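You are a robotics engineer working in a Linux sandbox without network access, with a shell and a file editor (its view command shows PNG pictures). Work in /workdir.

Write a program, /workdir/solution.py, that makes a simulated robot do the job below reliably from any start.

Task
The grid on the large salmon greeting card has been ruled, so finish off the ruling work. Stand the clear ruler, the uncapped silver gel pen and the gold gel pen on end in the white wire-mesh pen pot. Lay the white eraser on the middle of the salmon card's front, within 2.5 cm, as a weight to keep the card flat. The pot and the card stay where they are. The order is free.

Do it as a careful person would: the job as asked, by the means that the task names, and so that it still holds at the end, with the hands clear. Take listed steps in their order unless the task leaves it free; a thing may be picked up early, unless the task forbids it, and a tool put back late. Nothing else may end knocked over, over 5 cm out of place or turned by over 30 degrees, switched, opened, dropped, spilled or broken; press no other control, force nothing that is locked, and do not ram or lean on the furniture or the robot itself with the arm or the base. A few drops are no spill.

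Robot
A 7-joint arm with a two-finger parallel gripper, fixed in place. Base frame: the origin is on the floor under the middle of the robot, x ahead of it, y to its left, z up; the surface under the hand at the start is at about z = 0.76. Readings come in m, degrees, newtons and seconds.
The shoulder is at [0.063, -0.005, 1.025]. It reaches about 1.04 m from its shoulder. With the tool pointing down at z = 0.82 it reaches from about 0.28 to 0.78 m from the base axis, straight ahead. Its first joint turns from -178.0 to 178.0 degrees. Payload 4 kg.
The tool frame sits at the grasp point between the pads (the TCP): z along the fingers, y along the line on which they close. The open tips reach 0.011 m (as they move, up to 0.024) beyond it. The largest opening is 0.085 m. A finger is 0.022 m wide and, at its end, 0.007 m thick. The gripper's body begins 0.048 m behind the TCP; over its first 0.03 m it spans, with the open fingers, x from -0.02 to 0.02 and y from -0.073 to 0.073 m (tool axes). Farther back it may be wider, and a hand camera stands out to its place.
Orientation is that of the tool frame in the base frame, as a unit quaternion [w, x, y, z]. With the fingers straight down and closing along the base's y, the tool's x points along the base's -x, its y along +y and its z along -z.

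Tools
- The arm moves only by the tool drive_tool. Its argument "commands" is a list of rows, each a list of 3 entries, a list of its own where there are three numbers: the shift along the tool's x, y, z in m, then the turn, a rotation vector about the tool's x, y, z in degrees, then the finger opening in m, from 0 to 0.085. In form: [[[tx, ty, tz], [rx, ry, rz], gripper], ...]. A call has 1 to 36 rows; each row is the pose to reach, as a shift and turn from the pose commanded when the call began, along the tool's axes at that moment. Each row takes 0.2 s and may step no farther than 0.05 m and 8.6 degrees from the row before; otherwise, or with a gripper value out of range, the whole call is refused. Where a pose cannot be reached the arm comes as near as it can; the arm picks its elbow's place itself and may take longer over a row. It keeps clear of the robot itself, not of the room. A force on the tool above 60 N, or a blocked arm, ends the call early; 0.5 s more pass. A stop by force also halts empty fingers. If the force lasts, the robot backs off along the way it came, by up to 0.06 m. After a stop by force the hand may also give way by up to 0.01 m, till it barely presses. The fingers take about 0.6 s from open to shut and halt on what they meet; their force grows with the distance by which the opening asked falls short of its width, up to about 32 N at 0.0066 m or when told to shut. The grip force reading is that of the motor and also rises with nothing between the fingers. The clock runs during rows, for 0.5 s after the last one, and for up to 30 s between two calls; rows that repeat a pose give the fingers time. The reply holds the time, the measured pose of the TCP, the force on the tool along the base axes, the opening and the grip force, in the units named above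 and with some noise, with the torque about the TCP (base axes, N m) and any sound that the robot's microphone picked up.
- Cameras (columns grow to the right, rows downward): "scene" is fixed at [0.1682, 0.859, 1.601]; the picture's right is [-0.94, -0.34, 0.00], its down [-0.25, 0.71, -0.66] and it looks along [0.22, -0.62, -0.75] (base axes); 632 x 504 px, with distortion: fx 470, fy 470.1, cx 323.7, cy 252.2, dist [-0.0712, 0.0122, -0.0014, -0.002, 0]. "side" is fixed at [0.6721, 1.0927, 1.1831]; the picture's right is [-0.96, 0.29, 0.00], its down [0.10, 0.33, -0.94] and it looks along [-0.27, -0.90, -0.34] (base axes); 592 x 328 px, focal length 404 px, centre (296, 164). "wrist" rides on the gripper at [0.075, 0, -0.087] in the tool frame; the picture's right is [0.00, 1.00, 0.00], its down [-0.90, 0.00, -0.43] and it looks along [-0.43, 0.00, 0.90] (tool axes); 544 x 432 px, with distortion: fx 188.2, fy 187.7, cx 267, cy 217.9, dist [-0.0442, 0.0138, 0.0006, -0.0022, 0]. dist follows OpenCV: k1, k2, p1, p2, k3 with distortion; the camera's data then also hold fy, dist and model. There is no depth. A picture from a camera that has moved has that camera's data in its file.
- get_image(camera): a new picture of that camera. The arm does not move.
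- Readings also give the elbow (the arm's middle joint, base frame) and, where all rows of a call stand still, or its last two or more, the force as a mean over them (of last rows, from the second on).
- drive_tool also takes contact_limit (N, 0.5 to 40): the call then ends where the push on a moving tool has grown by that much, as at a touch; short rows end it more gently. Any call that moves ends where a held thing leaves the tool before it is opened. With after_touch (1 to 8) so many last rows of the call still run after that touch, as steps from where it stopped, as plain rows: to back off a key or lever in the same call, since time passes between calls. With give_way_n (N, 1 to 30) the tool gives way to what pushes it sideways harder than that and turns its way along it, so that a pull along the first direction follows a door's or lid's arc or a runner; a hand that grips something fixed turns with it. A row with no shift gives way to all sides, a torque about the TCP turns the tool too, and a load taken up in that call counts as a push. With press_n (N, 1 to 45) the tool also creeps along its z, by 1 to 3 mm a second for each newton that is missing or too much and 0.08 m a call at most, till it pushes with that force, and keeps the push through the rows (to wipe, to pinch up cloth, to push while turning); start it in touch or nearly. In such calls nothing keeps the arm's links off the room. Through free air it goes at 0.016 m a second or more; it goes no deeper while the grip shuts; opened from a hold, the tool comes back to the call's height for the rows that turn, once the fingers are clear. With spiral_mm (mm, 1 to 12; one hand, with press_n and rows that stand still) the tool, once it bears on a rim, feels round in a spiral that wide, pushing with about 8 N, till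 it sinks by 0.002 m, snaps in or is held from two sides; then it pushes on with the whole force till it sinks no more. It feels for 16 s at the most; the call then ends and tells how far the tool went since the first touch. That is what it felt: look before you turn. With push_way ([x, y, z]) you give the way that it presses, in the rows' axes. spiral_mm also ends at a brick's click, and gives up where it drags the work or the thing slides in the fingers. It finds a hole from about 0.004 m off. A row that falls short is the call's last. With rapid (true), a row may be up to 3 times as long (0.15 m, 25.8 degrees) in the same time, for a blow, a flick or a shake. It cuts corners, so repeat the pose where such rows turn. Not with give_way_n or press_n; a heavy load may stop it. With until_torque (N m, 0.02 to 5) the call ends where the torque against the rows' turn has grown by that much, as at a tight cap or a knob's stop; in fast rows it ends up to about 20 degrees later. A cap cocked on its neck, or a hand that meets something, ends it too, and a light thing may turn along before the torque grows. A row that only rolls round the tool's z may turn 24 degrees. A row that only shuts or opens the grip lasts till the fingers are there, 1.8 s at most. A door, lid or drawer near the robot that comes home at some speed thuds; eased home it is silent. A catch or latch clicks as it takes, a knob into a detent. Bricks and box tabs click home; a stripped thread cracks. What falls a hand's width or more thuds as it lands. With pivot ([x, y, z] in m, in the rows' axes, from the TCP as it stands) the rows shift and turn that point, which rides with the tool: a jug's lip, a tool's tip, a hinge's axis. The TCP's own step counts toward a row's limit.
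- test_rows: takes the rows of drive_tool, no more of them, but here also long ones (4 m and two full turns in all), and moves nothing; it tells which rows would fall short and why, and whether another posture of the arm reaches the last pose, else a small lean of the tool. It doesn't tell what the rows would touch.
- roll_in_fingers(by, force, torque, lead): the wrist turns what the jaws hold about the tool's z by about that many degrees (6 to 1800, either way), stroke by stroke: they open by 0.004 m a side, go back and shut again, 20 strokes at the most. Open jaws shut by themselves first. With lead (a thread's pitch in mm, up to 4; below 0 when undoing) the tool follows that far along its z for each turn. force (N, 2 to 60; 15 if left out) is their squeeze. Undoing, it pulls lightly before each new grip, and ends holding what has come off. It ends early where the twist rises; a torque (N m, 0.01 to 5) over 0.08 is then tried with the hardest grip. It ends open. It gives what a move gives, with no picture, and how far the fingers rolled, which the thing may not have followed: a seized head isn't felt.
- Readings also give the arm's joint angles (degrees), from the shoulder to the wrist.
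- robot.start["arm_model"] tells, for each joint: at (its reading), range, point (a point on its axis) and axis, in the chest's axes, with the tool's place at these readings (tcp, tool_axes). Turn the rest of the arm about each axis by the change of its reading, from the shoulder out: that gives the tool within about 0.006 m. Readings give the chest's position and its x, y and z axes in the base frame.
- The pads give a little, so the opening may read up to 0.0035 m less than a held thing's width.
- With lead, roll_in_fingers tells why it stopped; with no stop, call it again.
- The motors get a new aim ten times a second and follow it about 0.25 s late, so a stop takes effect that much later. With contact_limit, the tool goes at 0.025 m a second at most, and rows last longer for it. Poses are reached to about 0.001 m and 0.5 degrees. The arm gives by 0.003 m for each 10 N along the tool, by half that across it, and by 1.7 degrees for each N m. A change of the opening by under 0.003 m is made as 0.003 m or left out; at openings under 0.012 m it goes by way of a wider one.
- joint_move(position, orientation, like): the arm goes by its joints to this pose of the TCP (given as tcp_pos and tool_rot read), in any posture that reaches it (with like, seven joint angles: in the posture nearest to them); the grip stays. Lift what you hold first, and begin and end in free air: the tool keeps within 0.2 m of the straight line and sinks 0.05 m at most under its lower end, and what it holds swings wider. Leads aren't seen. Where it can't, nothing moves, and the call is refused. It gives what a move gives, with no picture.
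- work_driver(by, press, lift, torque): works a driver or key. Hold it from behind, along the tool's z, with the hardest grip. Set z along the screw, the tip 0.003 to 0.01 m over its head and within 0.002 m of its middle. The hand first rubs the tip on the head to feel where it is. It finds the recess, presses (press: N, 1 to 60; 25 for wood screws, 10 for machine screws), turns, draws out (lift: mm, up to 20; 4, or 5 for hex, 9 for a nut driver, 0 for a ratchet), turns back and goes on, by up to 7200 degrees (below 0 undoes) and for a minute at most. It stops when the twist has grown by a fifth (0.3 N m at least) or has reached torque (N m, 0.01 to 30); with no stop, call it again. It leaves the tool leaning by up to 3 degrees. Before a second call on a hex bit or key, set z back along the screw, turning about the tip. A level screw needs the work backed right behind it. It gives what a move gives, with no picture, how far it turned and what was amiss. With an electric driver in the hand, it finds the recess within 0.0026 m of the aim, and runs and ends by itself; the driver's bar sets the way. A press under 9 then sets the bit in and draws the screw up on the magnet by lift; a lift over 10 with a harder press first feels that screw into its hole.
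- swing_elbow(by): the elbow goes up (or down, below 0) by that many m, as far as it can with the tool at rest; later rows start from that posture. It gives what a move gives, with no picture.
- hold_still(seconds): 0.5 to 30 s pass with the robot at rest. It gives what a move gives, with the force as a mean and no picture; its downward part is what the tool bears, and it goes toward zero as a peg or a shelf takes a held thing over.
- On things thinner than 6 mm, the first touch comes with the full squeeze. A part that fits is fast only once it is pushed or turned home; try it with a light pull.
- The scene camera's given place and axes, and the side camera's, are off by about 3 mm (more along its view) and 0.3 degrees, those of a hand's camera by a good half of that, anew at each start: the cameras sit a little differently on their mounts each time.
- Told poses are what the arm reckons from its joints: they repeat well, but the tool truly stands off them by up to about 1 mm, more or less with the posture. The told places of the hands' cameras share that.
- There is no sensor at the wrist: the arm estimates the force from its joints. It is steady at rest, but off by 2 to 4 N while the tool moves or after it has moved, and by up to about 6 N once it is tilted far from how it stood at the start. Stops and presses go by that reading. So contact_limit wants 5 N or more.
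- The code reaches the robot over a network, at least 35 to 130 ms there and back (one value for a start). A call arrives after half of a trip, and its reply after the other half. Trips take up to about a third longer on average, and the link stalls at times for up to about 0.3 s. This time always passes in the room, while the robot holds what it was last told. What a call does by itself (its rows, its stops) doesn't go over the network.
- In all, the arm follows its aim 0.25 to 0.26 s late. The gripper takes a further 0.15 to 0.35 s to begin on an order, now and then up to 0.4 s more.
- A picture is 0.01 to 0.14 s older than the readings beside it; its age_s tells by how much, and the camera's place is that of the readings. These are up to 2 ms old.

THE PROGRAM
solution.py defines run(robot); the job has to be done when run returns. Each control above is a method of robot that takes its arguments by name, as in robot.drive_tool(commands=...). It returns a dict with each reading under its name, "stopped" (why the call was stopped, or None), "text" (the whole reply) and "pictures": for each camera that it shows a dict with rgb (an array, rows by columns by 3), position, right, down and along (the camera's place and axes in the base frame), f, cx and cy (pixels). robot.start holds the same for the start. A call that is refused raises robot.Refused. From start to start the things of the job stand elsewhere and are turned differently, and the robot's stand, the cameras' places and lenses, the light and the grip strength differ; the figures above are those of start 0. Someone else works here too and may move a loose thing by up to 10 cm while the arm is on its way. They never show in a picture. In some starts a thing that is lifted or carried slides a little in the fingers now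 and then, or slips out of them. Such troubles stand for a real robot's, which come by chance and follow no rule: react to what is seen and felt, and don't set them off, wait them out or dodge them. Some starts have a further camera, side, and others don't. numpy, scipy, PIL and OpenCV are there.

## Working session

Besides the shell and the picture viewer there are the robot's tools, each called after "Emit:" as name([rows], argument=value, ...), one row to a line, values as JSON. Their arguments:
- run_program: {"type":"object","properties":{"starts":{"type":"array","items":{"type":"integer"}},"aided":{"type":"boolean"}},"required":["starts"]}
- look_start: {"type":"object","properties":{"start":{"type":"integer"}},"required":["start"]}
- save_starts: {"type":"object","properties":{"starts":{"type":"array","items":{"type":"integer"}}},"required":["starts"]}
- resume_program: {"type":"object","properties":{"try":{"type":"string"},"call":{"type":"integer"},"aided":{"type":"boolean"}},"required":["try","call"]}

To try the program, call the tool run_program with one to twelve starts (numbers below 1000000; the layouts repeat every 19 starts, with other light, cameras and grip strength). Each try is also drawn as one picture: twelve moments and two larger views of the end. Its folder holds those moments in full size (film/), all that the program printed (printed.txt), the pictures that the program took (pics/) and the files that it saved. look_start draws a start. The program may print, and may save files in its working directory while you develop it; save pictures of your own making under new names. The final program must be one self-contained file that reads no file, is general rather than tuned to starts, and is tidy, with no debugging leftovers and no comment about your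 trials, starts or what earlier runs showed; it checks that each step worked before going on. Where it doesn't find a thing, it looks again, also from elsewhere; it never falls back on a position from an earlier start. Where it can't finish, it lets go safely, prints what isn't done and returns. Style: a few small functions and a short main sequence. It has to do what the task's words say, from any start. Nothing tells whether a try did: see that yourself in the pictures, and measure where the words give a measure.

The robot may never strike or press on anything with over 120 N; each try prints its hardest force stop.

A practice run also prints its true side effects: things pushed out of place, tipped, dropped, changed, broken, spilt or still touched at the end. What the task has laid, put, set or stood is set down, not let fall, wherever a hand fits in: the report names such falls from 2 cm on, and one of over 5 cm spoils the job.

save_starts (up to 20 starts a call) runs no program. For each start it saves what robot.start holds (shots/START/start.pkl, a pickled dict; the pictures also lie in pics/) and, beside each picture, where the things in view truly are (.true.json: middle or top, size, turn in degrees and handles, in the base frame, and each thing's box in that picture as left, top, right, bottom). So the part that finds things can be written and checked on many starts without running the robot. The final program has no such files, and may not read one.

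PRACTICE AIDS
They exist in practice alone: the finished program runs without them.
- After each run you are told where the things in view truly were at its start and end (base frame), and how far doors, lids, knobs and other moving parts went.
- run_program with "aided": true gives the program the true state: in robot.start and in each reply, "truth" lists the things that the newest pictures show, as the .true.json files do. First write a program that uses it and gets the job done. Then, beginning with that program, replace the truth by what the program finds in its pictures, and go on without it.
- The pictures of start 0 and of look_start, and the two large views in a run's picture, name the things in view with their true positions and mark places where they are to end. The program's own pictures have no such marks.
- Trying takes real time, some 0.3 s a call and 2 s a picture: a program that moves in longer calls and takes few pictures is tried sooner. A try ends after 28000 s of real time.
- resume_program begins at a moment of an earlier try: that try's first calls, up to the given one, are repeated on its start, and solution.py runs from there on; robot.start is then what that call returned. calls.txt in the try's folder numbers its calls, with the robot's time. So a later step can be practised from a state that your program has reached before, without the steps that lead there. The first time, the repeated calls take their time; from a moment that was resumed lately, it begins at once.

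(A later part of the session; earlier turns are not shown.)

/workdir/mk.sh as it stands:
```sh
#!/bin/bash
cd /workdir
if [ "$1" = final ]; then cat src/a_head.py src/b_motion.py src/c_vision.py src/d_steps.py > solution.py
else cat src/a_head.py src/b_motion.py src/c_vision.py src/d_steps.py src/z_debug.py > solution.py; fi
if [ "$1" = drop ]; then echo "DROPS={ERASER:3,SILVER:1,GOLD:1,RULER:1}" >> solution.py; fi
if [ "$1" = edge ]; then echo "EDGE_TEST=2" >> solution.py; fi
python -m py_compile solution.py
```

```bash
cd /workdir && sed -n 171,200p runs/035_start364/log.txt | cut -c1-135; echo; for d in runs/02[0-8]* runs/03[0345]*; do [ -f $d/log.txt ] && grep -h "drive_tool" $d/log.txt | awk -v d=$d '{gsub(/[\[\],]/,""); if($7>m){m=$7; l=$0}} END{if(m>92) print d, l}' | cut -c1-120; done | tr -s ' '
```

```text
      drive_tool 3 299.3 [0.3559, 0.4531, 1.02] [42.2, 38.2, -3.0, 61.8, -21.6, 88.2, 110.5] [-0.2, 0.3, 0.9] 0.0644 0.1  
      drive_tool 11 302.2 [0.2275, 0.5076, 0.9456] [60.9, 20.6, -1.5, 113.6, -48.6, 21.6, 72.0] [1.4, 0.4, 1.1] 0.0644 0.0  
      drive_tool 6 304.0 [0.2263, 0.5076, 0.8119] [29.7, 49.7, -48.2, 119.8, -56.1, -17.7, 95.1] [0.2, 0.5, 1.0] 0.0644 0.1  
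find_close 36 clear ruler 0.69 [0.227 0.541] 2 moved [1. 2.] err [-1. -0.]
fit 36 clear ruler reach 0.12 0.68 [0.227 0.541] 2 err [-1. -0.]
      drive_tool 3 307.7 [0.2271, 0.5389, 0.7908] [34.2, 53.4, -45.4, 114.8, -55.9, -17.9, 95.2] [0.8, -0.5, 1.0] 0.0644 0.0  
      drive_tool 7 309.5 [0.2271, 0.5394, 0.781] [33.9, 55.4, -46.1, 114.7, -53.5, -19.5, 94.0] [0.6, 0.6, 2.7] 0.0644 0.0 stopped in r
touch slide_ruler True left 8.2
      drive_tool 6 312.1 [0.2274, 0.5391, 0.7836] [34.3, 54.5, -45.4, 114.6, -54.5, -18.5, 94.4] [1.2, 0.0, 6.3] 0.0488 25.7  
      drive_tool 1 312.8 [0.2274, 0.5391, 0.7836] [34.3, 54.4, -45.3, 114.6, -54.5, -18.5, 94.4] [1.1, 0.8, 2.9] 0.0488 25.6  
      drive_tool 1 313.6 [0.2283, 0.5387, 0.784] [34.2, 54.7, -45.8, 114.9, -54.3, -19.7, 93.4] [1.3, 1.0, 4.1] 0.0488 25.9  
      drive_tool 1 314.3 [0.232, 0.5381, 0.784] [33.9, 54.8, -46.0, 115.0, -54.2, -20.3, 92.7] [1.0, 1.7, 4.5] 0.0488 25.3  
      drive_tool 3 315.9 [0.2317, 0.5382, 0.783] [33.9, 55.0, -46.1, 115.0, -54.0, -20.5, 92.6] [2.2, 0.9, 2.1] 0.0604 0.1  
      drive_tool 3 317.1 [0.2315, 0.5386, 0.8235] [36.9, 46.1, -40.8, 114.4, -64.4, -12.3, 97.6] [0.5, 2.2, 0.3] 0.0604 0.0  
      drive_tool 3 318.4 [0.2319, 0.5387, 0.8798] [57.9, 31.2, -8.8, 113.1, -68.7, 11.0, 91.4] [2.1, 1.7, 0.9] 0.0604 0.1  
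      drive_tool 4 320.6 [0.2316, 0.5386, 1.0201] [85.7, 30.5, 26.4, 73.4, -18.4, 70.4, 31.4] [1.5, -0.1, 0.0] 0.0604 0.0  
      drive_tool 3 322.2 [0.2318, 0.5387, 1.0197] [85.7, 30.5, 26.4, 73.4, -18.4, 70.4, 31.3] [2.1, 0.3, 0.7] 0.0852 0.0  
      joint_move 0 326.9 [0.3601, 0.4504, 1.0201] [42.2, 38.1, -1.7, 62.0, -22.6, 88.3, 111.0] [1.7, 0.5, 0.5] 0.0852 0.1  
fit 37 clear ruler reach 0.12 0.66 [0.23  0.538] 1 err [-3. -1.]
fit 37 table's edge reach 0.12 0.61 [0.188 0.538] 0 err None
      drive_tool 3 330.8 [0.3601, 0.4505, 1.02] [42.2, 38.1, -1.7, 62.0, -22.6, 88.3, 111.0] [1.8, 0.5, 0.5] 0.0503 0.1  
      drive_tool 12 333.8 [0.2527, 0.4949, 0.9809] [79.9, 19.7, 17.2, 100.2, -14.2, 39.7, 17.7] [1.2, -0.8, 1.4] 0.0503 0.0  
      drive_tool 11 337.6 [0.1545, 0.5358, 0.9452] [101.6, 36.3, 17.8, 79.1, 11.1, 64.6, -90.7] [1.4, -0.2, 1.0] 0.0503 0.1  
      drive_tool 6 339.4 [0.1543, 0.5366, 0.7993] [101.0, 48.0, 17.0, 87.3, 10.3, 46.0, -95.3] [2.1, 0.6, 1.3] 0.0503 0.0  
find_close 38 clear ruler 0.71 [0.233 0.54 ] 0 moved [3. 2.] err [-0.  1.]
fit 38 clear ruler reach 0.12 0.71 [0.233 0.54 ] 0 err [-0.  1.]
      drive_tool 8 343.9 [0.1579, 0.5398, 0.7705] [100.6, 51.5, 17.1, 86.5, 9.6, 43.9, -96.7] [1.6, 0.5, 2.1] 0.0503 0.1  
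      drive_tool 6 346.5 [0.1572, 0.5399, 0.7707] [100.6, 51.4, 17.1, 86.5, 9.6, 43.9, -96.7] [0.4, 0.9, 0.8] 0.0325 43.8  
close_on 39 clear ruler 0.69 [0.233  0.5398] -180 moved [0. 0.] err [-0. -0.]
      drive_tool 2 348.0 [0.1575, 0.5397, 0.7861] [100.6, 49.9, 17.2, 86.2, 9.6, 45.6, -96.2] [1.2, 0.3, -0.8] 0.0325 44.1  

runs/020_start13 drive_tool 11 304.6 0.2084 0.5018 0.9458 100.4 33.4 24.9 85.7 7.3 60.0 -83.3 0.3 0.0 1.3 0.0506 0
runs/020_start16 drive_tool 11 277.0 0.1507 0.5408 0.9456 102.4 37.0 19.3 77.9 9.2 65.3 -89.5 -0.7 1.3 0.7 0.0505 
runs/020_start19 drive_tool 11 267.9 0.1519 0.5376 0.9444 101.5 36.3 17.3 79.1 11.1 64.3 -90.4 1.2 -0.4 0.2 0.0504
runs/020_start200 drive_tool 11 357.2 0.1523 0.5394 0.9453 102.2 37.2 19.3 77.5 9.2 65.9 -90.3 0.0 -0.3 0.3 0.0504
runs/020_start209 drive_tool 6 266.7 0.152 0.5418 0.8015 102.2 48.5 18.7 86.3 8.7 46.5 -94.3 0.7 -0.1 0.7 0.0504 0
runs/020_start221 drive_tool 11 443.3 0.1537 0.5399 0.9444 102.3 37.4 19.7 77.5 9.0 65.7 -90.0 -0.2 -0.9 1.8 0.050
runs/020_start234 drive_tool 11 296.0 0.2028 0.5015 0.9448 99.0 32.9 21.5 86.0 9.5 60.1 -85.5 -1.6 2.7 1.6 0.0504 
runs/021_start112 drive_tool 11 1186.2 0.2003 0.4971 0.9453 100.0 32.2 22.8 87.3 8.8 59.3 -84.3 1.6 0.1 3.3 0.0505
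runs/021_start114 drive_tool 11 376.3 0.1535 0.5383 0.9443 101.4 37.0 17.8 77.9 10.6 65.7 -90.7 3.6 -2.9 -0.3 0.05
runs/021_start115 drive_tool 11 749.4 0.1543 0.5396 0.9455 101.5 36.9 18.6 77.8 9.6 65.5 -89.4 1.4 0.7 0.2 0.0504 
runs/021_start116 drive_tool 11 679.9 0.1545 0.5395 0.9456 102.7 37.4 20.6 77.5 8.4 65.8 -89.2 -0.9 1.2 2.4 0.0504
runs/021_start117 drive_tool 6 461.2 0.1497 0.5346 0.8014 101.7 47.3 16.8 88.6 11.5 44.9 -95.3 0.9 -1.2 1.1 0.0504
runs/023_start112 drive_tool 11 302.5 0.2001 0.4988 0.9442 99.8 32.6 22.1 86.9 9.7 59.6 -84.9 1.8 1.3 3.1 0.0505 0
runs/023_start114 drive_tool 11 283.8 0.1528 0.5395 0.9447 102.4 37.1 19.0 78.0 10.1 65.3 -90.1 2.2 0.0 -1.3 0.050
runs/023_start15 drive_tool 8 303.6 0.1552 0.5025 0.7703 99.2 47.5 13.1 95.6 16.8 38.4 -102.6 1.6 -1.5 0.6 0.0504 
runs/023_start28 drive_tool 17 313.2 0.4076 0.3933 0.9831 98.0 23.7 54.7 107.3 -11.6 31.2 -18.9 -0.6 -1.1 0.3 0.06
runs/023_start34 drive_tool 8 314.8 0.1525 0.5015 0.77 99.3 47.5 12.6 95.7 17.5 38.8 -103.4 -0.3 -0.7 0.5 0.0504 0
runs/023_start47 drive_tool 6 149.8 0.4121 0.3199 0.9484 97.8 52.3 25.8 107.9 63.5 68.3 16.8 1.7 1.0 -0.8 0.0285 0
runs/023_start53 drive_tool 8 362.1 0.1562 0.4984 0.7702 98.7 47.3 12.3 96.0 17.6 38.8 -103.6 -1.2 0.0 1.8 0.0504 
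runs/023_start9 drive_tool 6 142.2 0.4153 0.3198 0.9506 97.0 51.1 25.2 108.3 64.2 67.9 17.3 0.1 1.7 -1.4 0.0275 0.
runs/024_start20 drive_tool 11 471.9 0.1516 0.5383 0.9451 102.5 36.9 19.5 78.2 9.2 65.3 -89.8 -0.6 0.2 -0.4 0.0504
runs/024_start22 drive_tool 11 474.5 0.1504 0.5354 0.9447 101.6 36.3 17.1 79.1 11.3 64.9 -90.1 2.6 -2.9 -0.6 0.050
runs/024_start25 drive_tool 11 536.5 0.2076 0.5848 0.9452 107.2 49.1 47.8 65.0 -15.4 72.1 -71.1 -0.4 -2.4 -0.5 0.0
runs/024_start27 drive_tool 11 443.6 0.2023 0.5007 0.945 100.0 32.6 23.0 86.8 8.7 59.1 -84.1 0.9 -1.5 0.7 0.0503 0
runs/024_start31 drive_tool 18 451.1 0.3658 0.3322 0.9813 104.1 13.1 52.3 118.3 14.7 29.7 -48.0 0.0 3.0 0.9 0.0638
runs/024_start36 drive_tool 11 354.2 0.2016 0.5018 0.9438 100.1 33.0 22.7 86.4 9.2 59.5 -84.7 -0.4 -1.6 -1.2 0.050
runs/025_start112 drive_tool 22 61.2 0.4852 0.4772 0.9451 104.3 61.7 78.9 88.7 -37.9 40.1 -33.0 -0.7 -1.1 2.7 0.08
runs/025_start21 drive_tool 11 54.3 0.3667 0.5388 0.9441 116.5 66.0 82.2 82.5 -32.4 51.9 -49.2 1.8 0.6 -0.9 0.0853
runs/025_start23 drive_tool 6 54.8 0.4438 0.5753 0.8135 103.5 77.4 72.0 73.7 -37.3 42.8 -52.5 1.6 2.2 -1.5 0.0853 
runs/025_start26 drive_tool 11 56.4 0.421 0.581 0.9441 106.0 67.3 77.9 69.1 -30.5 55.1 -51.6 1.1 -0.6 -1.5 0.0852 
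runs/025_start30 drive_tool 11 59.6 0.3634 0.46 0.9447 122.7 72.3 97.8 99.7 -52.5 53.1 -26.7 -0.1 1.9 -0.4 0.0851 
runs/026_start21 drive_tool 11 54.1 0.3669 0.5389 0.9448 116.3 65.9 82.1 82.3 -32.4 52.2 -49.3 1.7 1.0 -1.4 0.0853
runs/026_start26 drive_tool 4 67.5 0.4216 0.5796 0.9255 106.0 68.0 76.6 70.9 -31.5 52.6 -51.0 0.2 0.8 -1.4 0.0621 
runs/027_start112 drive_tool 22 61.0 0.4465 0.4326 0.9458 111.7 58.7 81.8 100.8 -39.7 35.4 -28.6 1.7 0.9 2.4 0.085
runs/027_start21 drive_tool 11 56.8 0.3459 0.5048 0.9446 104.5 41.9 37.5 90.3 27.1 46.2 -94.6 2.0 2.2 -1.7 0.0853 
runs/027_start26 drive_tool 11 57.5 0.3657 0.4932 0.944 120.6 72.1 94.7 92.7 -48.4 54.1 -33.7 -1.0 -0.2 -1.7 0.085
runs/028_start22 drive_tool 11 146.5 0.1556 0.5367 0.9446 102.1 37.2 19.3 77.9 9.7 65.8 -90.5 1.5 -3.3 -1.4 0.0504
runs/028_start26 drive_tool 11 171.0 0.1529 0.5394 0.9448 102.4 37.4 19.7 77.3 9.1 66.1 -90.0 1.7 -0.7 -1.1 0.0503
runs/028_start33 drive_tool 11 143.9 0.1573 0.54 0.9446 102.0 37.6 19.6 77.2 9.3 66.0 -90.4 -0.7 0.7 -0.5 0.0503 0
runs/028_start35 drive_tool 16 129.8 0.24 0.4973 0.7838 123.7 74.3 71.9 87.7 -38.1 56.8 -70.7 1.0 -1.3 5.2 0.049 3
runs/030_start305 drive_tool 11 318.1 0.1543 0.5407 0.9455 101.7 37.0 18.7 77.7 9.8 65.4 -89.7 0.7 -1.0 0.6 0.0504
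runs/030_start306 drive_tool 11 363.6 0.1553 0.5376 0.9445 102.0 37.4 19.3 77.5 9.4 66.2 -90.2 0.0 -0.8 -0.5 0.050
runs/030_start313 drive_tool 6 372.7 0.2062 0.418 0.8003 96.7 37.9 17.6 112.0 19.0 29.8 -98.3 -1.5 0.5 1.3 0.0504 
runs/033_start340 drive_tool 18 256.8 0.364 0.3499 0.9452 96.9 24.0 45.5 109.4 6.2 39.1 -61.6 0.4 1.3 1.4 0.036 0.
runs/033_start341 drive_tool 11 278.4 0.1566 0.5402 0.945 102.3 37.4 20.4 77.4 8.3 65.7 -88.5 1.2 -0.5 -1.9 0.0504
runs/033_start342 drive_tool 11 275.9 0.1548 0.5428 0.9437 102.5 38.0 20.5 76.6 8.2 66.2 -89.4 -1.0 -2.0 2.3 0.050
runs/033_start343 drive_tool 11 298.2 0.1571 0.5393 0.9442 102.3 37.4 19.7 77.8 9.7 65.4 -89.6 0.8 0.6 0.2 0.0504 
runs/033_start344 drive_tool 11 280.1 0.1527 0.5394 0.9446 102.3 37.3 19.3 77.6 9.6 65.8 -90.4 1.8 -1.1 -1.4 0.050
runs/033_start345 drive_tool 11 343.5 0.1633 0.5322 0.9447 101.3 36.1 19.1 79.7 9.9 64.2 -89.3 -1.1 0.5 2.2 0.0503
runs/033_start346 drive_tool 6 308.3 0.2041 0.4193 0.771 96.6 41.9 17.3 112.0 19.4 26.5 -101.1 2.3 -1.6 -2.9 0.032
runs/033_start347 drive_tool 2 300.0 0.1597 0.54 0.7853 102.3 49.8 19.9 87.7 7.7 43.2 -93.0 -1.1 -0.6 1.6 0.0323 2
runs/033_start348 drive_tool 11 273.8 0.2053 0.4989 0.9442 99.6 32.7 23.1 86.6 8.6 59.5 -84.5 1.1 0.6 -0.5 0.0506 
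runs/033_start349 drive_tool 8 305.0 0.1549 0.4598 0.7701 98.0 44.1 10.4 104.3 22.8 34.2 -109.6 1.0 0.1 1.9 0.0504
runs/034_start350 drive_tool 22 351.8 0.2075 0.461 0.9451 96.3 27.4 17.1 94.7 14.5 56.2 -89.0 -1.7 1.0 0.9 0.0504 
runs/034_start351 drive_tool 17 360.1 0.3957 0.381 0.9824 99.5 21.2 54.0 109.9 -6.1 30.3 -23.9 -1.1 -0.4 0.9 0.064
runs/034_start352 drive_tool 11 422.1 0.1569 0.5383 0.9444 102.1 37.2 20.0 78.0 8.7 65.4 -88.6 0.5 0.2 0.1 0.0505 
runs/034_start353 drive_tool 8 318.8 0.164 0.4576 0.7708 96.9 44.1 10.4 104.2 23.0 34.6 -109.5 0.6 1.8 0.6 0.0504 
runs/034_start354 drive_tool 4 135.9 0.196 0.2035 0.8839 99.1 57.9 -5.4 111.5 37.3 90.6 -9.6 3.7 -2.1 0.1 0.0083 3
runs/034_start355 drive_tool 22 281.7 0.2046 0.4584 0.945 96.6 27.3 16.7 94.9 15.1 56.6 -90.1 1.4 2.0 2.1 0.0504 0
runs/034_start356 drive_tool 11 281.0 0.1552 0.5707 0.9454 104.8 42.3 27.3 69.8 2.1 69.2 -84.5 2.0 -0.5 0.6 0.0504
runs/034_start357 drive_tool 6 281.9 0.1513 0.5004 0.801 99.0 44.2 11.8 95.0 17.8 42.9 -102.5 2.1 0.2 0.2 0.0505 0
runs/034_start358 drive_tool 11 279.3 0.1526 0.5371 0.9443 102.2 37.0 19.0 78.1 9.6 65.6 -89.6 0.1 0.2 1.7 0.0505 
runs/034_start359 drive_tool 22 278.4 0.1984 0.4968 0.9452 98.6 31.5 19.4 88.1 11.7 58.6 -85.9 0.4 -0.3 0.3 0.0501
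runs/035_start360 drive_tool 11 296.3 0.1549 0.5379 0.9442 101.6 36.7 18.5 78.5 10.0 64.9 -89.8 0.6 -1.9 0.4 0.050
runs/035_start361 drive_tool 11 363.3 0.1584 0.5421 0.9445 102.4 37.8 20.8 77.0 8.3 65.8 -88.9 -0.2 0.3 -1.8 0.050
runs/035_start362 drive_tool 11 272.3 0.1577 0.5414 0.9441 102.6 37.6 20.9 77.4 8.2 65.4 -88.4 2.3 0.3 0.4 0.0504 
runs/035_start363 drive_tool 11 277.0 0.1504 0.5401 0.9436 102.2 37.5 18.8 77.3 9.8 66.1 -91.3 0.7 -0.6 -0.1 0.05 
runs/035_start364 drive_tool 11 337.6 0.1545 0.5358 0.9452 101.6 36.3 17.8 79.1 11.1 64.6 -90.7 1.4 -0.2 1.0 0.050
runs/035_start365 drive_tool 6 305.7 0.2067 0.461 0.8 96.2 41.6 17.1 102.9 15.3 35.6 -95.9 -0.1 -2.4 1.6 0.0504 0.
runs/035_start366 drive_tool 11 293.6 0.1534 0.5378 0.9444 101.4 36.4 17.3 79.1 11.2 64.4 -89.6 -0.2 -1.3 1.1 0.05
runs/035_start367 drive_tool 11 272.0 0.201 0.5012 0.9447 99.0 33.0 21.1 85.9 10.0 60.4 -86.3 -0.5 0.1 1.6 0.0504 
runs/035_start368 drive_tool 6 303.1 0.1636 0.4569 0.77 97.5 44.1 11.2 104.5 21.9 34.0 -108.8 1.8 -0.2 0.8 0.0325 
runs/035_start369 drive_tool 6 295.6 0.2035 0.4583 0.8004 96.4 41.3 16.8 103.4 15.8 35.6 -96.6 -0.3 0.0 1.0 0.0504
runs/035_start370 drive_tool 21 299.7 0.2052 0.4124 0.944 97.0 21.9 16.8 104.0 17.5 52.9 -90.8 -1.4 0.6 1.7 0.0504
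runs/035_start376 drive_tool 6 352.2 0.1554 0.5002 0.8 99.3 44.4 13.0 95.0 16.6 42.5 -101.1 1.1 -1.7 -1.4 0.0504 0
```

View /workdir/runs/035_start364/setback034.png

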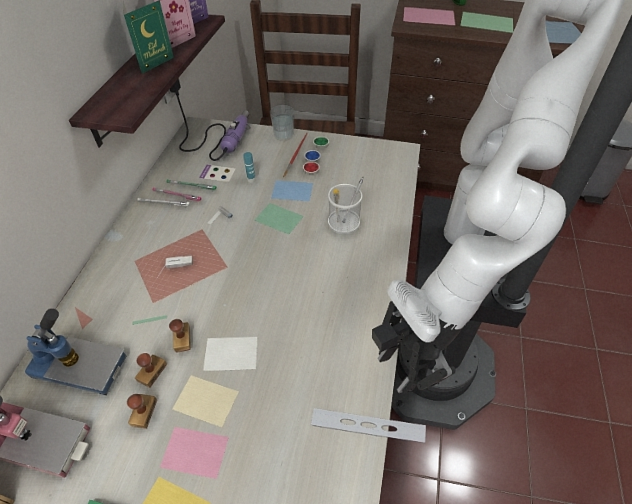

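```bash
cd /workdir && ./mk.sh final && cp solution.py final_c.py && rm -rf src_v4 && cp -r src src_v4 && awk 'length>120' solution.py | wc -l && diff final_b.py solution.py; grep -n "pickle\|open(\|truth\|imwrite" solution.py; python -m pyflakes solution.py 2>&1 | head; md5sum solution.py
```

```text
0
721,724c721,725
< # given before letting go. The pens cross each other and leave the far side free for the ruler.
< FIRST_PEN = [((0, 0.013), (0, 12)), ((0, 0.013), (0, 12)), ((0, 0), (0, 12))]
< SECOND_PEN = [((-0.015, -0.013), (0, -12)), ((-0.015, 0.01), (0, 12)), ((0.012, -0.012), (0, -12))]
< RULER_SLOTS = [((0.02, 0), (-6, 0)), ((0.023, 0), (-6, 0)), ((0.012, 0), (-6, 0))]
---
> # given before letting go. The pens lean apart and leave the far side free for the ruler.
> # Each first choice is tried twice, as the force reading can feign a touch.
> FIRST_PEN = 2 * [((0.002, 0.002), (0, 13))] + [((-0.008, 0.01), (5, 11))]
> SECOND_PEN = 2 * [((0.007, 0.015), (7, -7))] + [((-0.012, 0.012), (5, 11)), ((0.012, -0.012), (0, -12))]
> RULER_SLOTS = 2 * [((0.021, 0), (-6, 0))] + [((0.025, 0), (-6, 0)), ((0.014, 0), (-6, 0))]
734c735,736
<     """Nods the hand, so that only the held thing stays put in the pictures, and sees how it has slid."""
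---
>     """Nods the hand, so that only the held thing stays put in the pictures, and sees how it has slid.
>     A fit that bears out the last one counts for more."""
743c745
<         if score > 0.28:
---
>         if score + 0.08 * (distance(hold.point(), job.hold.point()) < 0.012) > 0.28:
751c753,754
<     """Lowers the held thing upright at xy; tells whether its foot came to rest on the pot's floor."""
---
>     """Lowers the held thing upright at xy. Tells whether its foot came to rest on the pot's floor,
>     or it left the fingers when it was already inside the pot."""
762,763c765
<     check_held(job)
<     if felt and hand.point(foot)[2] < POT_FLOOR + 0.012:
---
>     if felt and hand.point(foot)[2] < (POT_FLOOR + 0.012 if hand.holds(job.hold.name) else POT_RIM):
764a767
>     check_held(job)
801,802c804
<     hand.move(hand.point(foot) + [0, 0, 0.002], hand.angles + (0, *lean), foot, turn=3)
<     check_held(job)
---
>     hand.move(hand.point(foot) + [0, 0, 0.002], hand.angles + (0, *lean), foot, turn=3, contact_limit=12)
python3.13: No module named pyflakes
dcc0f03ea1bc897eaa416a2a2e5df4d9  solution.py
```

Emit:
run_program(starts=[380,381,382,383,384,385,386,387,388,389], aided=false)

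```text
start 380: the program ran to its end; ended at 362 s after 179 calls; force stops 0; side effects: none; picture: runs/036_start380/film.png
truly, at the start (base frame, m): clear ruler middle [0.223, 0.459, 0.761], turned -91.0 degrees; pen pot middle [0.374, 0.073, 0.809], turned 32.0 degrees; silver gel pen middle [0.38, 0.28, 0.764], turned -90.0 degrees; gold gel pen middle [0.38, 0.45, 0.765], turned -90.0 degrees; eraser middle [0.438, 0.584, 0.766], turned -90.0 degrees; card front top [0.721, 0.35, 0.767], turned -90.0 degrees; green note card middle [0.53, 0.155, 0.76], turned -107.0 degrees; gold pen cap middle [0.433, 0.449, 0.766], turned -90.0 degrees; blue note card middle [0.522, 0.045, 0.76], turned -85.0 degrees; glue stick cap middle [0.645, 0.025, 0.835], turned -90.0 degrees; grey pen cap middle [0.671, 0.166, 0.765], turned 60.0 degrees; red paint pan middle [0.49, -0.05, 0.766], turned -90.0 degrees; glue stick middle [0.645, 0.025, 0.801], turned -90.0 degrees
truly, at the end (base frame, m): clear ruler middle [0.393, 0.046, 0.868], turned -56.0 degrees; pen pot middle [0.374, 0.073, 0.809], turned 32.0 degrees; silver gel pen middle [0.354, 0.06, 0.832], turned -122.0 degrees; gold gel pen middle [0.388, 0.094, 0.833], turned -150.0 degrees; eraser middle [0.725, 0.349, 0.767], turned -152.0 degrees; card front top [0.722, 0.35, 0.761], turned -90.0 degrees; glue stick cap middle [0.645, 0.025, 0.835], turned -90.0 degrees; gold pen cap middle [0.384, 0.108, 0.882], turned -153.0 degrees; glue stick middle [0.645, 0.025, 0.801], turned -90.0 degrees; green finished card cover middle [0.862, -0.015, 1.13], turned to 55.0 degrees (shut 1.0, open 178.0); green note card middle [0.53, 0.155, 0.76], turned -107.0 degrees; grey pen cap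 middle [0.671, 0.166, 0.765], turned 60.0 degrees; blue note card middle [0.522, 0.045, 0.76], turned -85.0 degrees; white card offcut middle [0.695, 0.185, 0.76], turned -15.0 degrees; green pen cap middle [0.752, 0.083, 0.766], turned 89.0 degrees; blue stick-on gem middle [0.726, 0.029, 0.763], turned -90.0 degrees
truly, parts that move: heat tool switch slides from 0 (shut) to 13 (open) mm: 0 at the start, 0 to 0 on the way, 0 at the end; card cover turns from 0 (shut) to 178 (open) degrees: 4.9 at the start, -0 to 4.9 on the way, 0.4 at the end; embossing press lever turns from 0 (shut) to 50 (open) degrees: -0 at the start, -0 to -0 on the way, -0 at the end; green finished card cover turns from 1 (shut) to 178 (open) degrees: 55 at the start, 55 to 55 on the way, 55 at the end
Done.

start 381: the program ran to its end; ended at 345 s after 168 calls; force stops 0; side effects: none; picture: runs/036_start381/film.png
truly, at the start (base frame, m): clear ruler middle [0.256, 0.353, 0.761], turned -99.0 degrees; pen pot middle [0.402, 0.03, 0.809], turned 172.0 degrees; silver gel pen middle [0.38, 0.28, 0.764], turned -90.0 degrees; gold gel pen middle [0.38, 0.45, 0.765], turned -90.0 degrees; eraser middle [0.444, 0.583, 0.766], turned -90.0 degrees; card front top [0.721, 0.351, 0.767], turned -90.0 degrees; gold pen cap middle [0.433, 0.449, 0.766], turned -90.0 degrees; green note card middle [0.53, 0.155, 0.76], turned -107.0 degrees; white note card middle [0.525, 0.55, 0.76], turned -76.0 degrees
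truly, at the end (base frame, m): clear ruler middle [0.416, 0.0, 0.869], turned -66.0 degrees; pen pot middle [0.402, 0.03, 0.809], turned 172.0 degrees; silver gel pen middle [0.382, 0.02, 0.832], turned 179.0 degrees; gold gel pen middle [0.418, 0.05, 0.833], turned -155.0 degrees; eraser middle [0.725, 0.348, 0.767], turned -152.0 degrees; card front top [0.722, 0.35, 0.761], turned -90.0 degrees; glue stick cap middle [0.645, 0.025, 0.835], turned -90.0 degrees; gold pen cap middle [0.415, 0.064, 0.882], turned -159.0 degrees; glue stick middle [0.645, 0.025, 0.801], turned -90.0 degrees; green finished card cover middle [0.862, -0.015, 1.13], turned to 55.0 degrees (shut 1.0, open 178.0); green note card middle [0.53, 0.155, 0.76], turned -107.0 degrees; grey pen cap middle [0.671, 0.166, 0.765], turned 60.0 degrees; blue note card middle [0.522, 0.045, 0.76], turned -85.0 degrees; white card offcut middle [0.695, 0.185, 0.76], turned -15.0 degrees; green pen cap middle [0.752, 0.083, 0.766], turned 89.0 degrees; blue stick-on gem middle [0.726, 0.029, 0.763], turned -90.0 degrees
truly, parts that move: heat tool switch slides from 0 (shut) to 13 (open) mm: 0 at the start, 0 to 0 on the way, 0 at the end; card cover turns from 0 (shut) to 178 (open) degrees: 4.9 at the start, -0 to 4.9 on the way, 0.3 at the end; green finished card cover turns from 1 (shut) to 178 (open) degrees: 55 at the start, 55 to 55 on the way, 55 at the end
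Done.

start 382: the program ran to its end; ended at 338 s after 163 calls; force stops 0; side effects: none; picture: runs/036_start382/film.png
truly, at the start (base frame, m): clear ruler middle [0.43, 0.326, 0.761], turned -6.0 degrees; pen pot middle [0.397, 0.044, 0.809], turned -50.0 degrees; silver gel pen middle [0.38, 0.23, 0.764], turned -90.0 degrees; gold gel pen middle [0.38, 0.4, 0.765], turned -90.0 degrees; eraser middle [0.376, 0.539, 0.766], turned -90.0 degrees; card front top [0.721, 0.3, 0.767], turned -90.0 degrees; gold pen cap middle [0.433, 0.399, 0.766], turned -90.0 degrees
truly, at the end (base frame, m): clear ruler middle [0.412, 0.015, 0.869], turned 118.0 degrees; pen pot middle [0.397, 0.043, 0.809], turned -50.0 degrees; silver gel pen middle [0.38, 0.028, 0.832], turned 178.0 degrees; gold gel pen middle [0.414, 0.062, 0.833], turned -154.0 degrees; eraser middle [0.725, 0.299, 0.767], turned -156.0 degrees; card front top [0.722, 0.3, 0.761], turned -90.0 degrees; glue stick cap middle [0.645, -0.025, 0.835], turned -90.0 degrees; gold pen cap middle [0.414, 0.076, 0.882], turned -158.0 degrees; glue stick middle [0.645, -0.025, 0.801], turned -90.0 degrees; grey pen cap middle [0.671, 0.116, 0.765], turned 60.0 degrees; green note card middle [0.53, 0.105, 0.76], turned -107.0 degrees; green finished card cover middle [0.862, -0.065, 1.13], turned to 55.0 degrees (shut 1.0, open 178.0); blue note card middle [0.522, -0.005, 0.76], turned -85.0 degrees; white card offcut middle [0.695, 0.135, 0.76], turned -15.0 degrees; green pen cap middle [0.752, 0.033, 0.766], turned 89.0 degrees; blue stick-on gem middle [0.726, -0.021, 0.763], turned -90.0 degrees
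truly, parts that move: heat tool switch slides from 0 (shut) to 13 (open) mm: 0 at the start, 0 to 0 on the way, 0 at the end; card cover turns from 0 (shut) to 178 (open) degrees: 4.9 at the start, -0 to 4.9 on the way, 0.4 at the end; green finished card cover turns from 1 (shut) to 178 (open) degrees: 55 at the start, 55 to 55 on the way, 55 at the end
Done.

start 383: the program ran to its end; ended at 340 s after 168 calls; force stops 0; side effects: none; picture: runs/036_start383/film.png
truly, at the start (base frame, m): clear ruler middle [0.244, 0.449, 0.761], turned 108.0 degrees; pen pot middle [0.362, 0.039, 0.809], turned -110.0 degrees; silver gel pen middle [0.38, 0.18, 0.764], turned -90.0 degrees; gold gel pen middle [0.38, 0.35, 0.765], turned -90.0 degrees; eraser middle [0.422, 0.46, 0.766], turned -90.0 degrees; card front top [0.721, 0.25, 0.767], turned -90.0 degrees; gold pen cap middle [0.433, 0.349, 0.766], turned -90.0 degrees
truly, at the end (base frame, m): clear ruler middle [0.378, 0.011, 0.868], turned 121.0 degrees; pen pot middle [0.362, 0.039, 0.809], turned -110.0 degrees; silver gel pen middle [0.346, 0.025, 0.831], turned -179.0 degrees; gold gel pen middle [0.378, 0.059, 0.833], turned -153.0 degrees; eraser middle [0.724, 0.248, 0.767], turned -159.0 degrees; card front top [0.722, 0.25, 0.761], turned -90.0 degrees; glue stick cap middle [0.645, -0.075, 0.835], turned -90.0 degrees; gold pen cap middle [0.376, 0.073, 0.882], turned -157.0 degrees; glue stick middle [0.645, -0.075, 0.801], turned -90.0 degrees; grey pen cap middle [0.671, 0.066, 0.765], turned 60.0 degrees; green note card middle [0.53, 0.055, 0.76], turned -107.0 degrees; green finished card cover middle [0.862, -0.115, 1.13], turned to 55.0 degrees (shut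 1.0, open 178.0); white card offcut middle [0.695, 0.085, 0.76], turned -15.0 degrees; blue note card middle [0.522, -0.055, 0.76], turned -85.0 degrees; green pen cap middle [0.752, -0.017, 0.766], turned 89.0 degrees; pink pen cap middle [0.777, 0.031, 0.766], turned 84.0 degrees
truly, parts that move: heat tool switch slides from 0 (shut) to 13 (open) mm: 0 at the start, 0 to 0 on the way, 0 at the end; card cover turns from 0 (shut) to 178 (open) degrees: 4.9 at the start, -0 to 4.9 on the way, 0.4 at the end; embossing press lever turns from 0 (shut) to 50 (open) degrees: -0 at the start, -0 to -0 on the way, -0 at the end; green finished card cover turns from 1 (shut) to 178 (open) degrees: 55 at the start, 55 to 55 on the way, 55 at the end
Done.

start 384: the program ran to its end; ended at 351 s after 163 calls; force stops 0; side effects: none; picture: runs/036_start384/film.png
truly, at the start (base frame, m): clear ruler middle [0.326, 0.339, 0.761], turned 2.0 degrees; pen pot middle [0.42, 0.068, 0.809], turned 143.0 degrees; silver gel pen middle [0.43, 0.28, 0.764], turned -90.0 degrees; gold gel pen middle [0.43, 0.45, 0.765], turned -90.0 degrees; eraser middle [0.453, 0.576, 0.766], turned -90.0 degrees; card front top [0.771, 0.35, 0.767], turned -90.0 degrees
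truly, at the end (base frame, m): clear ruler middle [0.439, 0.044, 0.869], turned 123.0 degrees; pen pot middle [0.42, 0.068, 0.809], turned 143.0 degrees; silver gel pen middle [0.399, 0.057, 0.832], turned -122.0 degrees; gold gel pen middle [0.432, 0.091, 0.833], turned -150.0 degrees; eraser middle [0.774, 0.347, 0.767], turned -154.0 degrees; card front top [0.772, 0.35, 0.761], turned -90.0 degrees; gold pen cap middle [0.427, 0.104, 0.882], turned -153.0 degrees; glue stick cap middle [0.695, 0.025, 0.835], turned -90.0 degrees; glue stick middle [0.695, 0.025, 0.801], turned -90.0 degrees; blue note card middle [0.572, 0.045, 0.76], turned -85.0 degrees; green note card middle [0.58, 0.155, 0.76], turned -107.0 degrees; grey pen cap middle [0.721, 0.166, 0.765], turned 60.0 degrees; red paint pan middle [0.54, -0.05, 0.766], turned -90.0 degrees; green finished card cover middle [0.912, -0.015, 1.13], turned to 55.0 degrees (shut 1.0, open 178.0); white card offcut middle [0.745, 0.185, 0.76], turned -15.0 degrees; art brush middle [0.6, -0.11, 0.765], turned 86.0 degrees
truly, parts that move: heat tool switch slides from 0 (shut) to 13 (open) mm: 0 at the start, 0 to 0 on the way, 0 at the end; card cover turns from 0 (shut) to 178 (open) degrees: 4.9 at the start, -0 to 4.9 on the way, 0.3 at the end; green finished card cover turns from 1 (shut) to 178 (open) degrees: 55 at the start, 55 to 55 on the way, 55 at the end
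Done.

start 385: the program ran to its end; ended at 468 s after 223 calls; force stops 0; side effects: none; picture: runs/036_start385/film.png
truly, at the start (base frame, m): clear ruler middle [0.271, 0.339, 0.761], turned 90.0 degrees; pen pot middle [0.316, 0.022, 0.809], turned -167.0 degrees; silver gel pen middle [0.38, 0.28, 0.764], turned -90.0 degrees; gold gel pen middle [0.38, 0.45, 0.765], turned -90.0 degrees; eraser middle [0.375, 0.552, 0.766], turned -90.0 degrees; card front top [0.721, 0.35, 0.767], turned -90.0 degrees
truly, at the end (base frame, m): clear ruler middle [0.328, -0.009, 0.866], turned 110.0 degrees; pen pot middle [0.316, 0.022, 0.809], turned -167.0 degrees; silver gel pen middle [0.297, 0.012, 0.832], turned 174.0 degrees; gold gel pen middle [0.33, 0.042, 0.833], turned -162.0 degrees; eraser middle [0.725, 0.349, 0.767], turned -153.0 degrees; card front top [0.722, 0.35, 0.761], turned -90.0 degrees; glue stick cap middle [0.645, 0.025, 0.835], turned -90.0 degrees; glue stick middle [0.645, 0.025, 0.801], turned -90.0 degrees; green finished card cover middle [0.862, -0.015, 1.13], turned to 55.0 degrees (shut 1.0, open 178.0); green note card middle [0.53, 0.155, 0.76], turned -107.0 degrees; grey pen cap middle [0.671, 0.166, 0.765], turned 60.0 degrees; blue note card middle [0.522, 0.045, 0.76], turned -85.0 degrees; gold pen cap middle [0.33, 0.056, 0.882], turned -166.0 degrees; white card offcut middle [0.695, 0.185, 0.76], turned -15.0 degrees; green pen cap middle [0.752, 0.083, 0.766], turned 89.0 degrees; blue stick-on gem middle [0.726, 0.029, 0.763], turned -90.0 degrees
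truly, parts that move: heat tool switch slides from 0 (shut) to 13 (open) mm: 0 at the start, 0 to 0 on the way, 0 at the end; card cover turns from 0 (shut) to 178 (open) degrees: 4.9 at the start, -0 to 4.9 on the way, 0.4 at the end; green finished card cover turns from 1 (shut) to 178 (open) degrees: 55 at the start, 55 to 55 on the way, 55 at the end
Setback: the move was stopped in row 10: the held thing left the tool; the commanded pose is now the measured one.
Setback: the clear ruler does not jut out far enough.
Done.

start 386: the program ran to its end; ended at 332 s after 163 calls; force stops 0; side effects: none; picture: runs/036_start386/film.png
truly, at the start (base frame, m): clear ruler middle [0.322, 0.48, 0.761], turned -13.0 degrees; pen pot middle [0.344, 0.051, 0.809], turned -33.0 degrees; silver gel pen middle [0.43, 0.23, 0.764], turned -90.0 degrees; gold gel pen middle [0.43, 0.4, 0.765], turned -90.0 degrees; eraser middle [0.49, 0.528, 0.766], turned -90.0 degrees; card front top [0.771, 0.3, 0.767], turned -90.0 degrees; gold pen cap middle [0.483, 0.399, 0.766], turned -90.0 degrees; white note card middle [0.575, 0.5, 0.76], turned -76.0 degrees; green note card middle [0.58, 0.105, 0.76], turned -107.0 degrees
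truly, at the end (base frame, m): clear ruler middle [0.357, 0.021, 0.869], turned 115.0 degrees; pen pot middle [0.344, 0.051, 0.809], turned -33.0 degrees; silver gel pen middle [0.32, 0.052, 0.833], turned -149.0 degrees; gold gel pen middle [0.355, 0.073, 0.833], turned -156.0 degrees; eraser middle [0.775, 0.298, 0.767], turned -157.0 degrees; card front top [0.772, 0.3, 0.761], turned -90.0 degrees; glue stick cap middle [0.695, -0.025, 0.835], turned -90.0 degrees; glue stick middle [0.695, -0.025, 0.801], turned -90.0 degrees; gold pen cap middle [0.352, 0.087, 0.882], turned -159.0 degrees; green note card middle [0.58, 0.105, 0.76], turned -107.0 degrees; blue note card middle [0.572, -0.005, 0.76], turned -85.0 degrees; grey pen cap middle [0.721, 0.116, 0.765], turned 60.0 degrees; red paint pan middle [0.54, -0.1, 0.766], turned -90.0 degrees; white card offcut middle [0.745, 0.135, 0.76], turned -15.0 degrees; green finished card cover middle [0.912, -0.065, 1.13], turned to 55.0 degrees (shut 1.0, open 178.0); blue stick-on gem middle [0.776, -0.021, 0.763], turned -90.0 degrees
truly, parts that move: heat tool switch slides from 0 (shut) to 13 (open) mm: 0 at the start, 0 to 0 on the way, 0 at the end; card cover turns from 0 (shut) to 178 (open) degrees: 4.9 at the start, -0 to 4.9 on the way, 0.4 at the end; green finished card cover turns from 1 (shut) to 178 (open) degrees: 55 at the start, 55 to 55 on the way, 55 at the end
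Done.

start 387: the program ran to its end; ended at 402 s after 185 calls; force stops 0; side effects: none; picture: runs/036_start387/film.png
truly, at the start (base frame, m): clear ruler middle [0.313, 0.345, 0.761], turned 1.0 degrees; pen pot middle [0.353, 0.009, 0.809], turned -77.0 degrees; silver gel pen middle [0.38, 0.28, 0.764], turned -90.0 degrees; gold gel pen middle [0.38, 0.45, 0.765], turned -90.0 degrees; eraser middle [0.43, 0.58, 0.766], turned -90.0 degrees; card front top [0.721, 0.35, 0.767], turned -90.0 degrees; gold pen cap middle [0.433, 0.449, 0.766], turned -90.0 degrees
truly, at the end (base frame, m): clear ruler middle [0.363, -0.022, 0.869], turned 106.0 degrees; pen pot middle [0.353, 0.009, 0.809], turned -77.0 degrees; silver gel pen middle [0.33, 0.002, 0.833], turned -133.0 degrees; gold gel pen middle [0.373, 0.024, 0.833], turned -166.0 degrees; eraser middle [0.724, 0.347, 0.767], turned -153.0 degrees; card front top [0.722, 0.35, 0.761], turned -90.0 degrees; glue stick cap middle [0.645, 0.025, 0.835], turned -90.0 degrees; glue stick middle [0.645, 0.025, 0.801], turned -90.0 degrees; gold pen cap middle [0.374, 0.039, 0.882], turned -169.0 degrees; green finished card cover middle [0.862, -0.015, 1.13], turned to 55.0 degrees (shut 1.0, open 178.0); green note card middle [0.53, 0.155, 0.76], turned -107.0 degrees; grey pen cap middle [0.671, 0.166, 0.765], turned 60.0 degrees; blue note card middle [0.522, 0.045, 0.76], turned -85.0 degrees; white card offcut middle [0.695, 0.185, 0.76], turned -15.0 degrees; green pen cap middle [0.752, 0.083, 0.766], turned 89.0 degrees; blue stick-on gem middle [0.726, 0.029, 0.763], turned -90.0 degrees
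truly, parts that move: heat tool switch slides from 0 (shut) to 13 (open) mm: 0 at the start, 0 to 0 on the way, 0 at the end; card cover turns from 0 (shut) to 178 (open) degrees: 4.9 at the start, -0 to 4.9 on the way, 0.4 at the end; green finished card cover turns from 1 (shut) to 178 (open) degrees: 55 at the start, 55 to 55 on the way, 55 at the end
Setback: the clear ruler does not jut out far enough.
Done.

start 388: the program ran to its end; ended at 340 s after 171 calls; force stops 0; side effects: none; picture: runs/036_start388/film.png
truly, at the start (base frame, m): clear ruler middle [0.423, 0.365, 0.761], turned 26.0 degrees; pen pot middle [0.322, 0.202, 0.809], turned -145.0 degrees; silver gel pen middle [0.43, 0.28, 0.764], turned -90.0 degrees; gold gel pen middle [0.43, 0.45, 0.765], turned -90.0 degrees; eraser middle [0.456, 0.579, 0.766], turned -90.0 degrees; card front top [0.771, 0.35, 0.767], turned -90.0 degrees
truly, at the end (base frame, m): clear ruler middle [0.348, 0.182, 0.869], turned 143.0 degrees; pen pot middle [0.322, 0.202, 0.809], turned -145.0 degrees; silver gel pen middle [0.311, 0.182, 0.832], turned -97.0 degrees; gold gel pen middle [0.325, 0.227, 0.833], turned -126.0 degrees; eraser middle [0.774, 0.348, 0.767], turned -154.0 degrees; card front top [0.772, 0.35, 0.761], turned -90.0 degrees; glue stick cap middle [0.695, 0.025, 0.835], turned -90.0 degrees; glue stick middle [0.695, 0.025, 0.801], turned -90.0 degrees; blue note card middle [0.572, 0.045, 0.76], turned -85.0 degrees; green note card middle [0.58, 0.155, 0.76], turned -107.0 degrees; grey pen cap middle [0.721, 0.166, 0.765], turned 60.0 degrees; red paint pan middle [0.54, -0.05, 0.766], turned -90.0 degrees; green finished card cover middle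 [0.912, -0.015, 1.13], turned to 55.0 degrees (shut 1.0, open 178.0); white card offcut middle [0.745, 0.185, 0.76], turned -15.0 degrees; art brush middle [0.6, -0.11, 0.765], turned 86.0 degrees; blue stick-on gem middle [0.776, 0.029, 0.763], turned -90.0 degrees
truly, parts that move: heat tool switch slides from 0 (shut) to 13 (open) mm: 0 at the start, 0 to 0 on the way, 0 at the end; card cover turns from 0 (shut) to 178 (open) degrees: 4.9 at the start, -0 to 4.9 on the way, 0.3 at the end; green finished card cover turns from 1 (shut) to 178 (open) degrees: 55 at the start, 55 to 55 on the way, 55 at the end
Done.

start 389: the program ran to its end; ended at 377 s after 172 calls; force stops 0; side effects: none; picture: runs/036_start389/film.png
truly, at the start (base frame, m): clear ruler middle [0.283, 0.142, 0.761], turned -99.0 degrees; pen pot middle [0.444, 0.323, 0.809], turned -177.0 degrees; silver gel pen middle [0.43, 0.23, 0.764], turned -90.0 degrees; gold gel pen middle [0.43, 0.4, 0.765], turned -90.0 degrees; eraser middle [0.452, 0.504, 0.766], turned -90.0 degrees; card front top [0.771, 0.3, 0.767], turned -90.0 degrees
truly, at the end (base frame, m): clear ruler middle [0.473, 0.307, 0.868], turned -28.0 degrees; pen pot middle [0.444, 0.323, 0.809], turned -177.0 degrees; silver gel pen middle [0.433, 0.335, 0.826], turned 59.0 degrees; gold gel pen middle [0.438, 0.301, 0.835], turned 38.0 degrees; eraser middle [0.774, 0.296, 0.767], turned 23.0 degrees; card front top [0.772, 0.3, 0.761], turned -90.0 degrees; glue stick cap middle [0.695, -0.025, 0.835], turned -90.0 degrees; glue stick middle [0.695, -0.025, 0.801], turned -90.0 degrees; green note card middle [0.58, 0.105, 0.76], turned -107.0 degrees; blue note card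 middle [0.572, -0.005, 0.76], turned -85.0 degrees; grey pen cap middle [0.721, 0.116, 0.765], turned 60.0 degrees; red paint pan middle [0.54, -0.1, 0.766], turned -90.0 degrees; white card offcut middle [0.745, 0.135, 0.76], turned -15.0 degrees; green finished card cover middle [0.912, -0.065, 1.13], turned to 55.0 degrees (shut 1.0, open 178.0); blue stick-on gem middle [0.776, -0.021, 0.763], turned -90.0 degrees; art brush middle [0.6, -0.16, 0.765], turned 86.0 degrees
truly, parts that move: heat tool switch slides from 0 (shut) to 13 (open) mm: 0 at the start, 0 to 0 on the way, 0 at the end; card cover turns from 0 (shut) to 178 (open) degrees: 4.9 at the start, -0 to 4.9 on the way, 0.3 at the end; green finished card cover turns from 1 (shut) to 178 (open) degrees: 55 at the start, 55 to 55 on the way, 55 at the end
Done.
```

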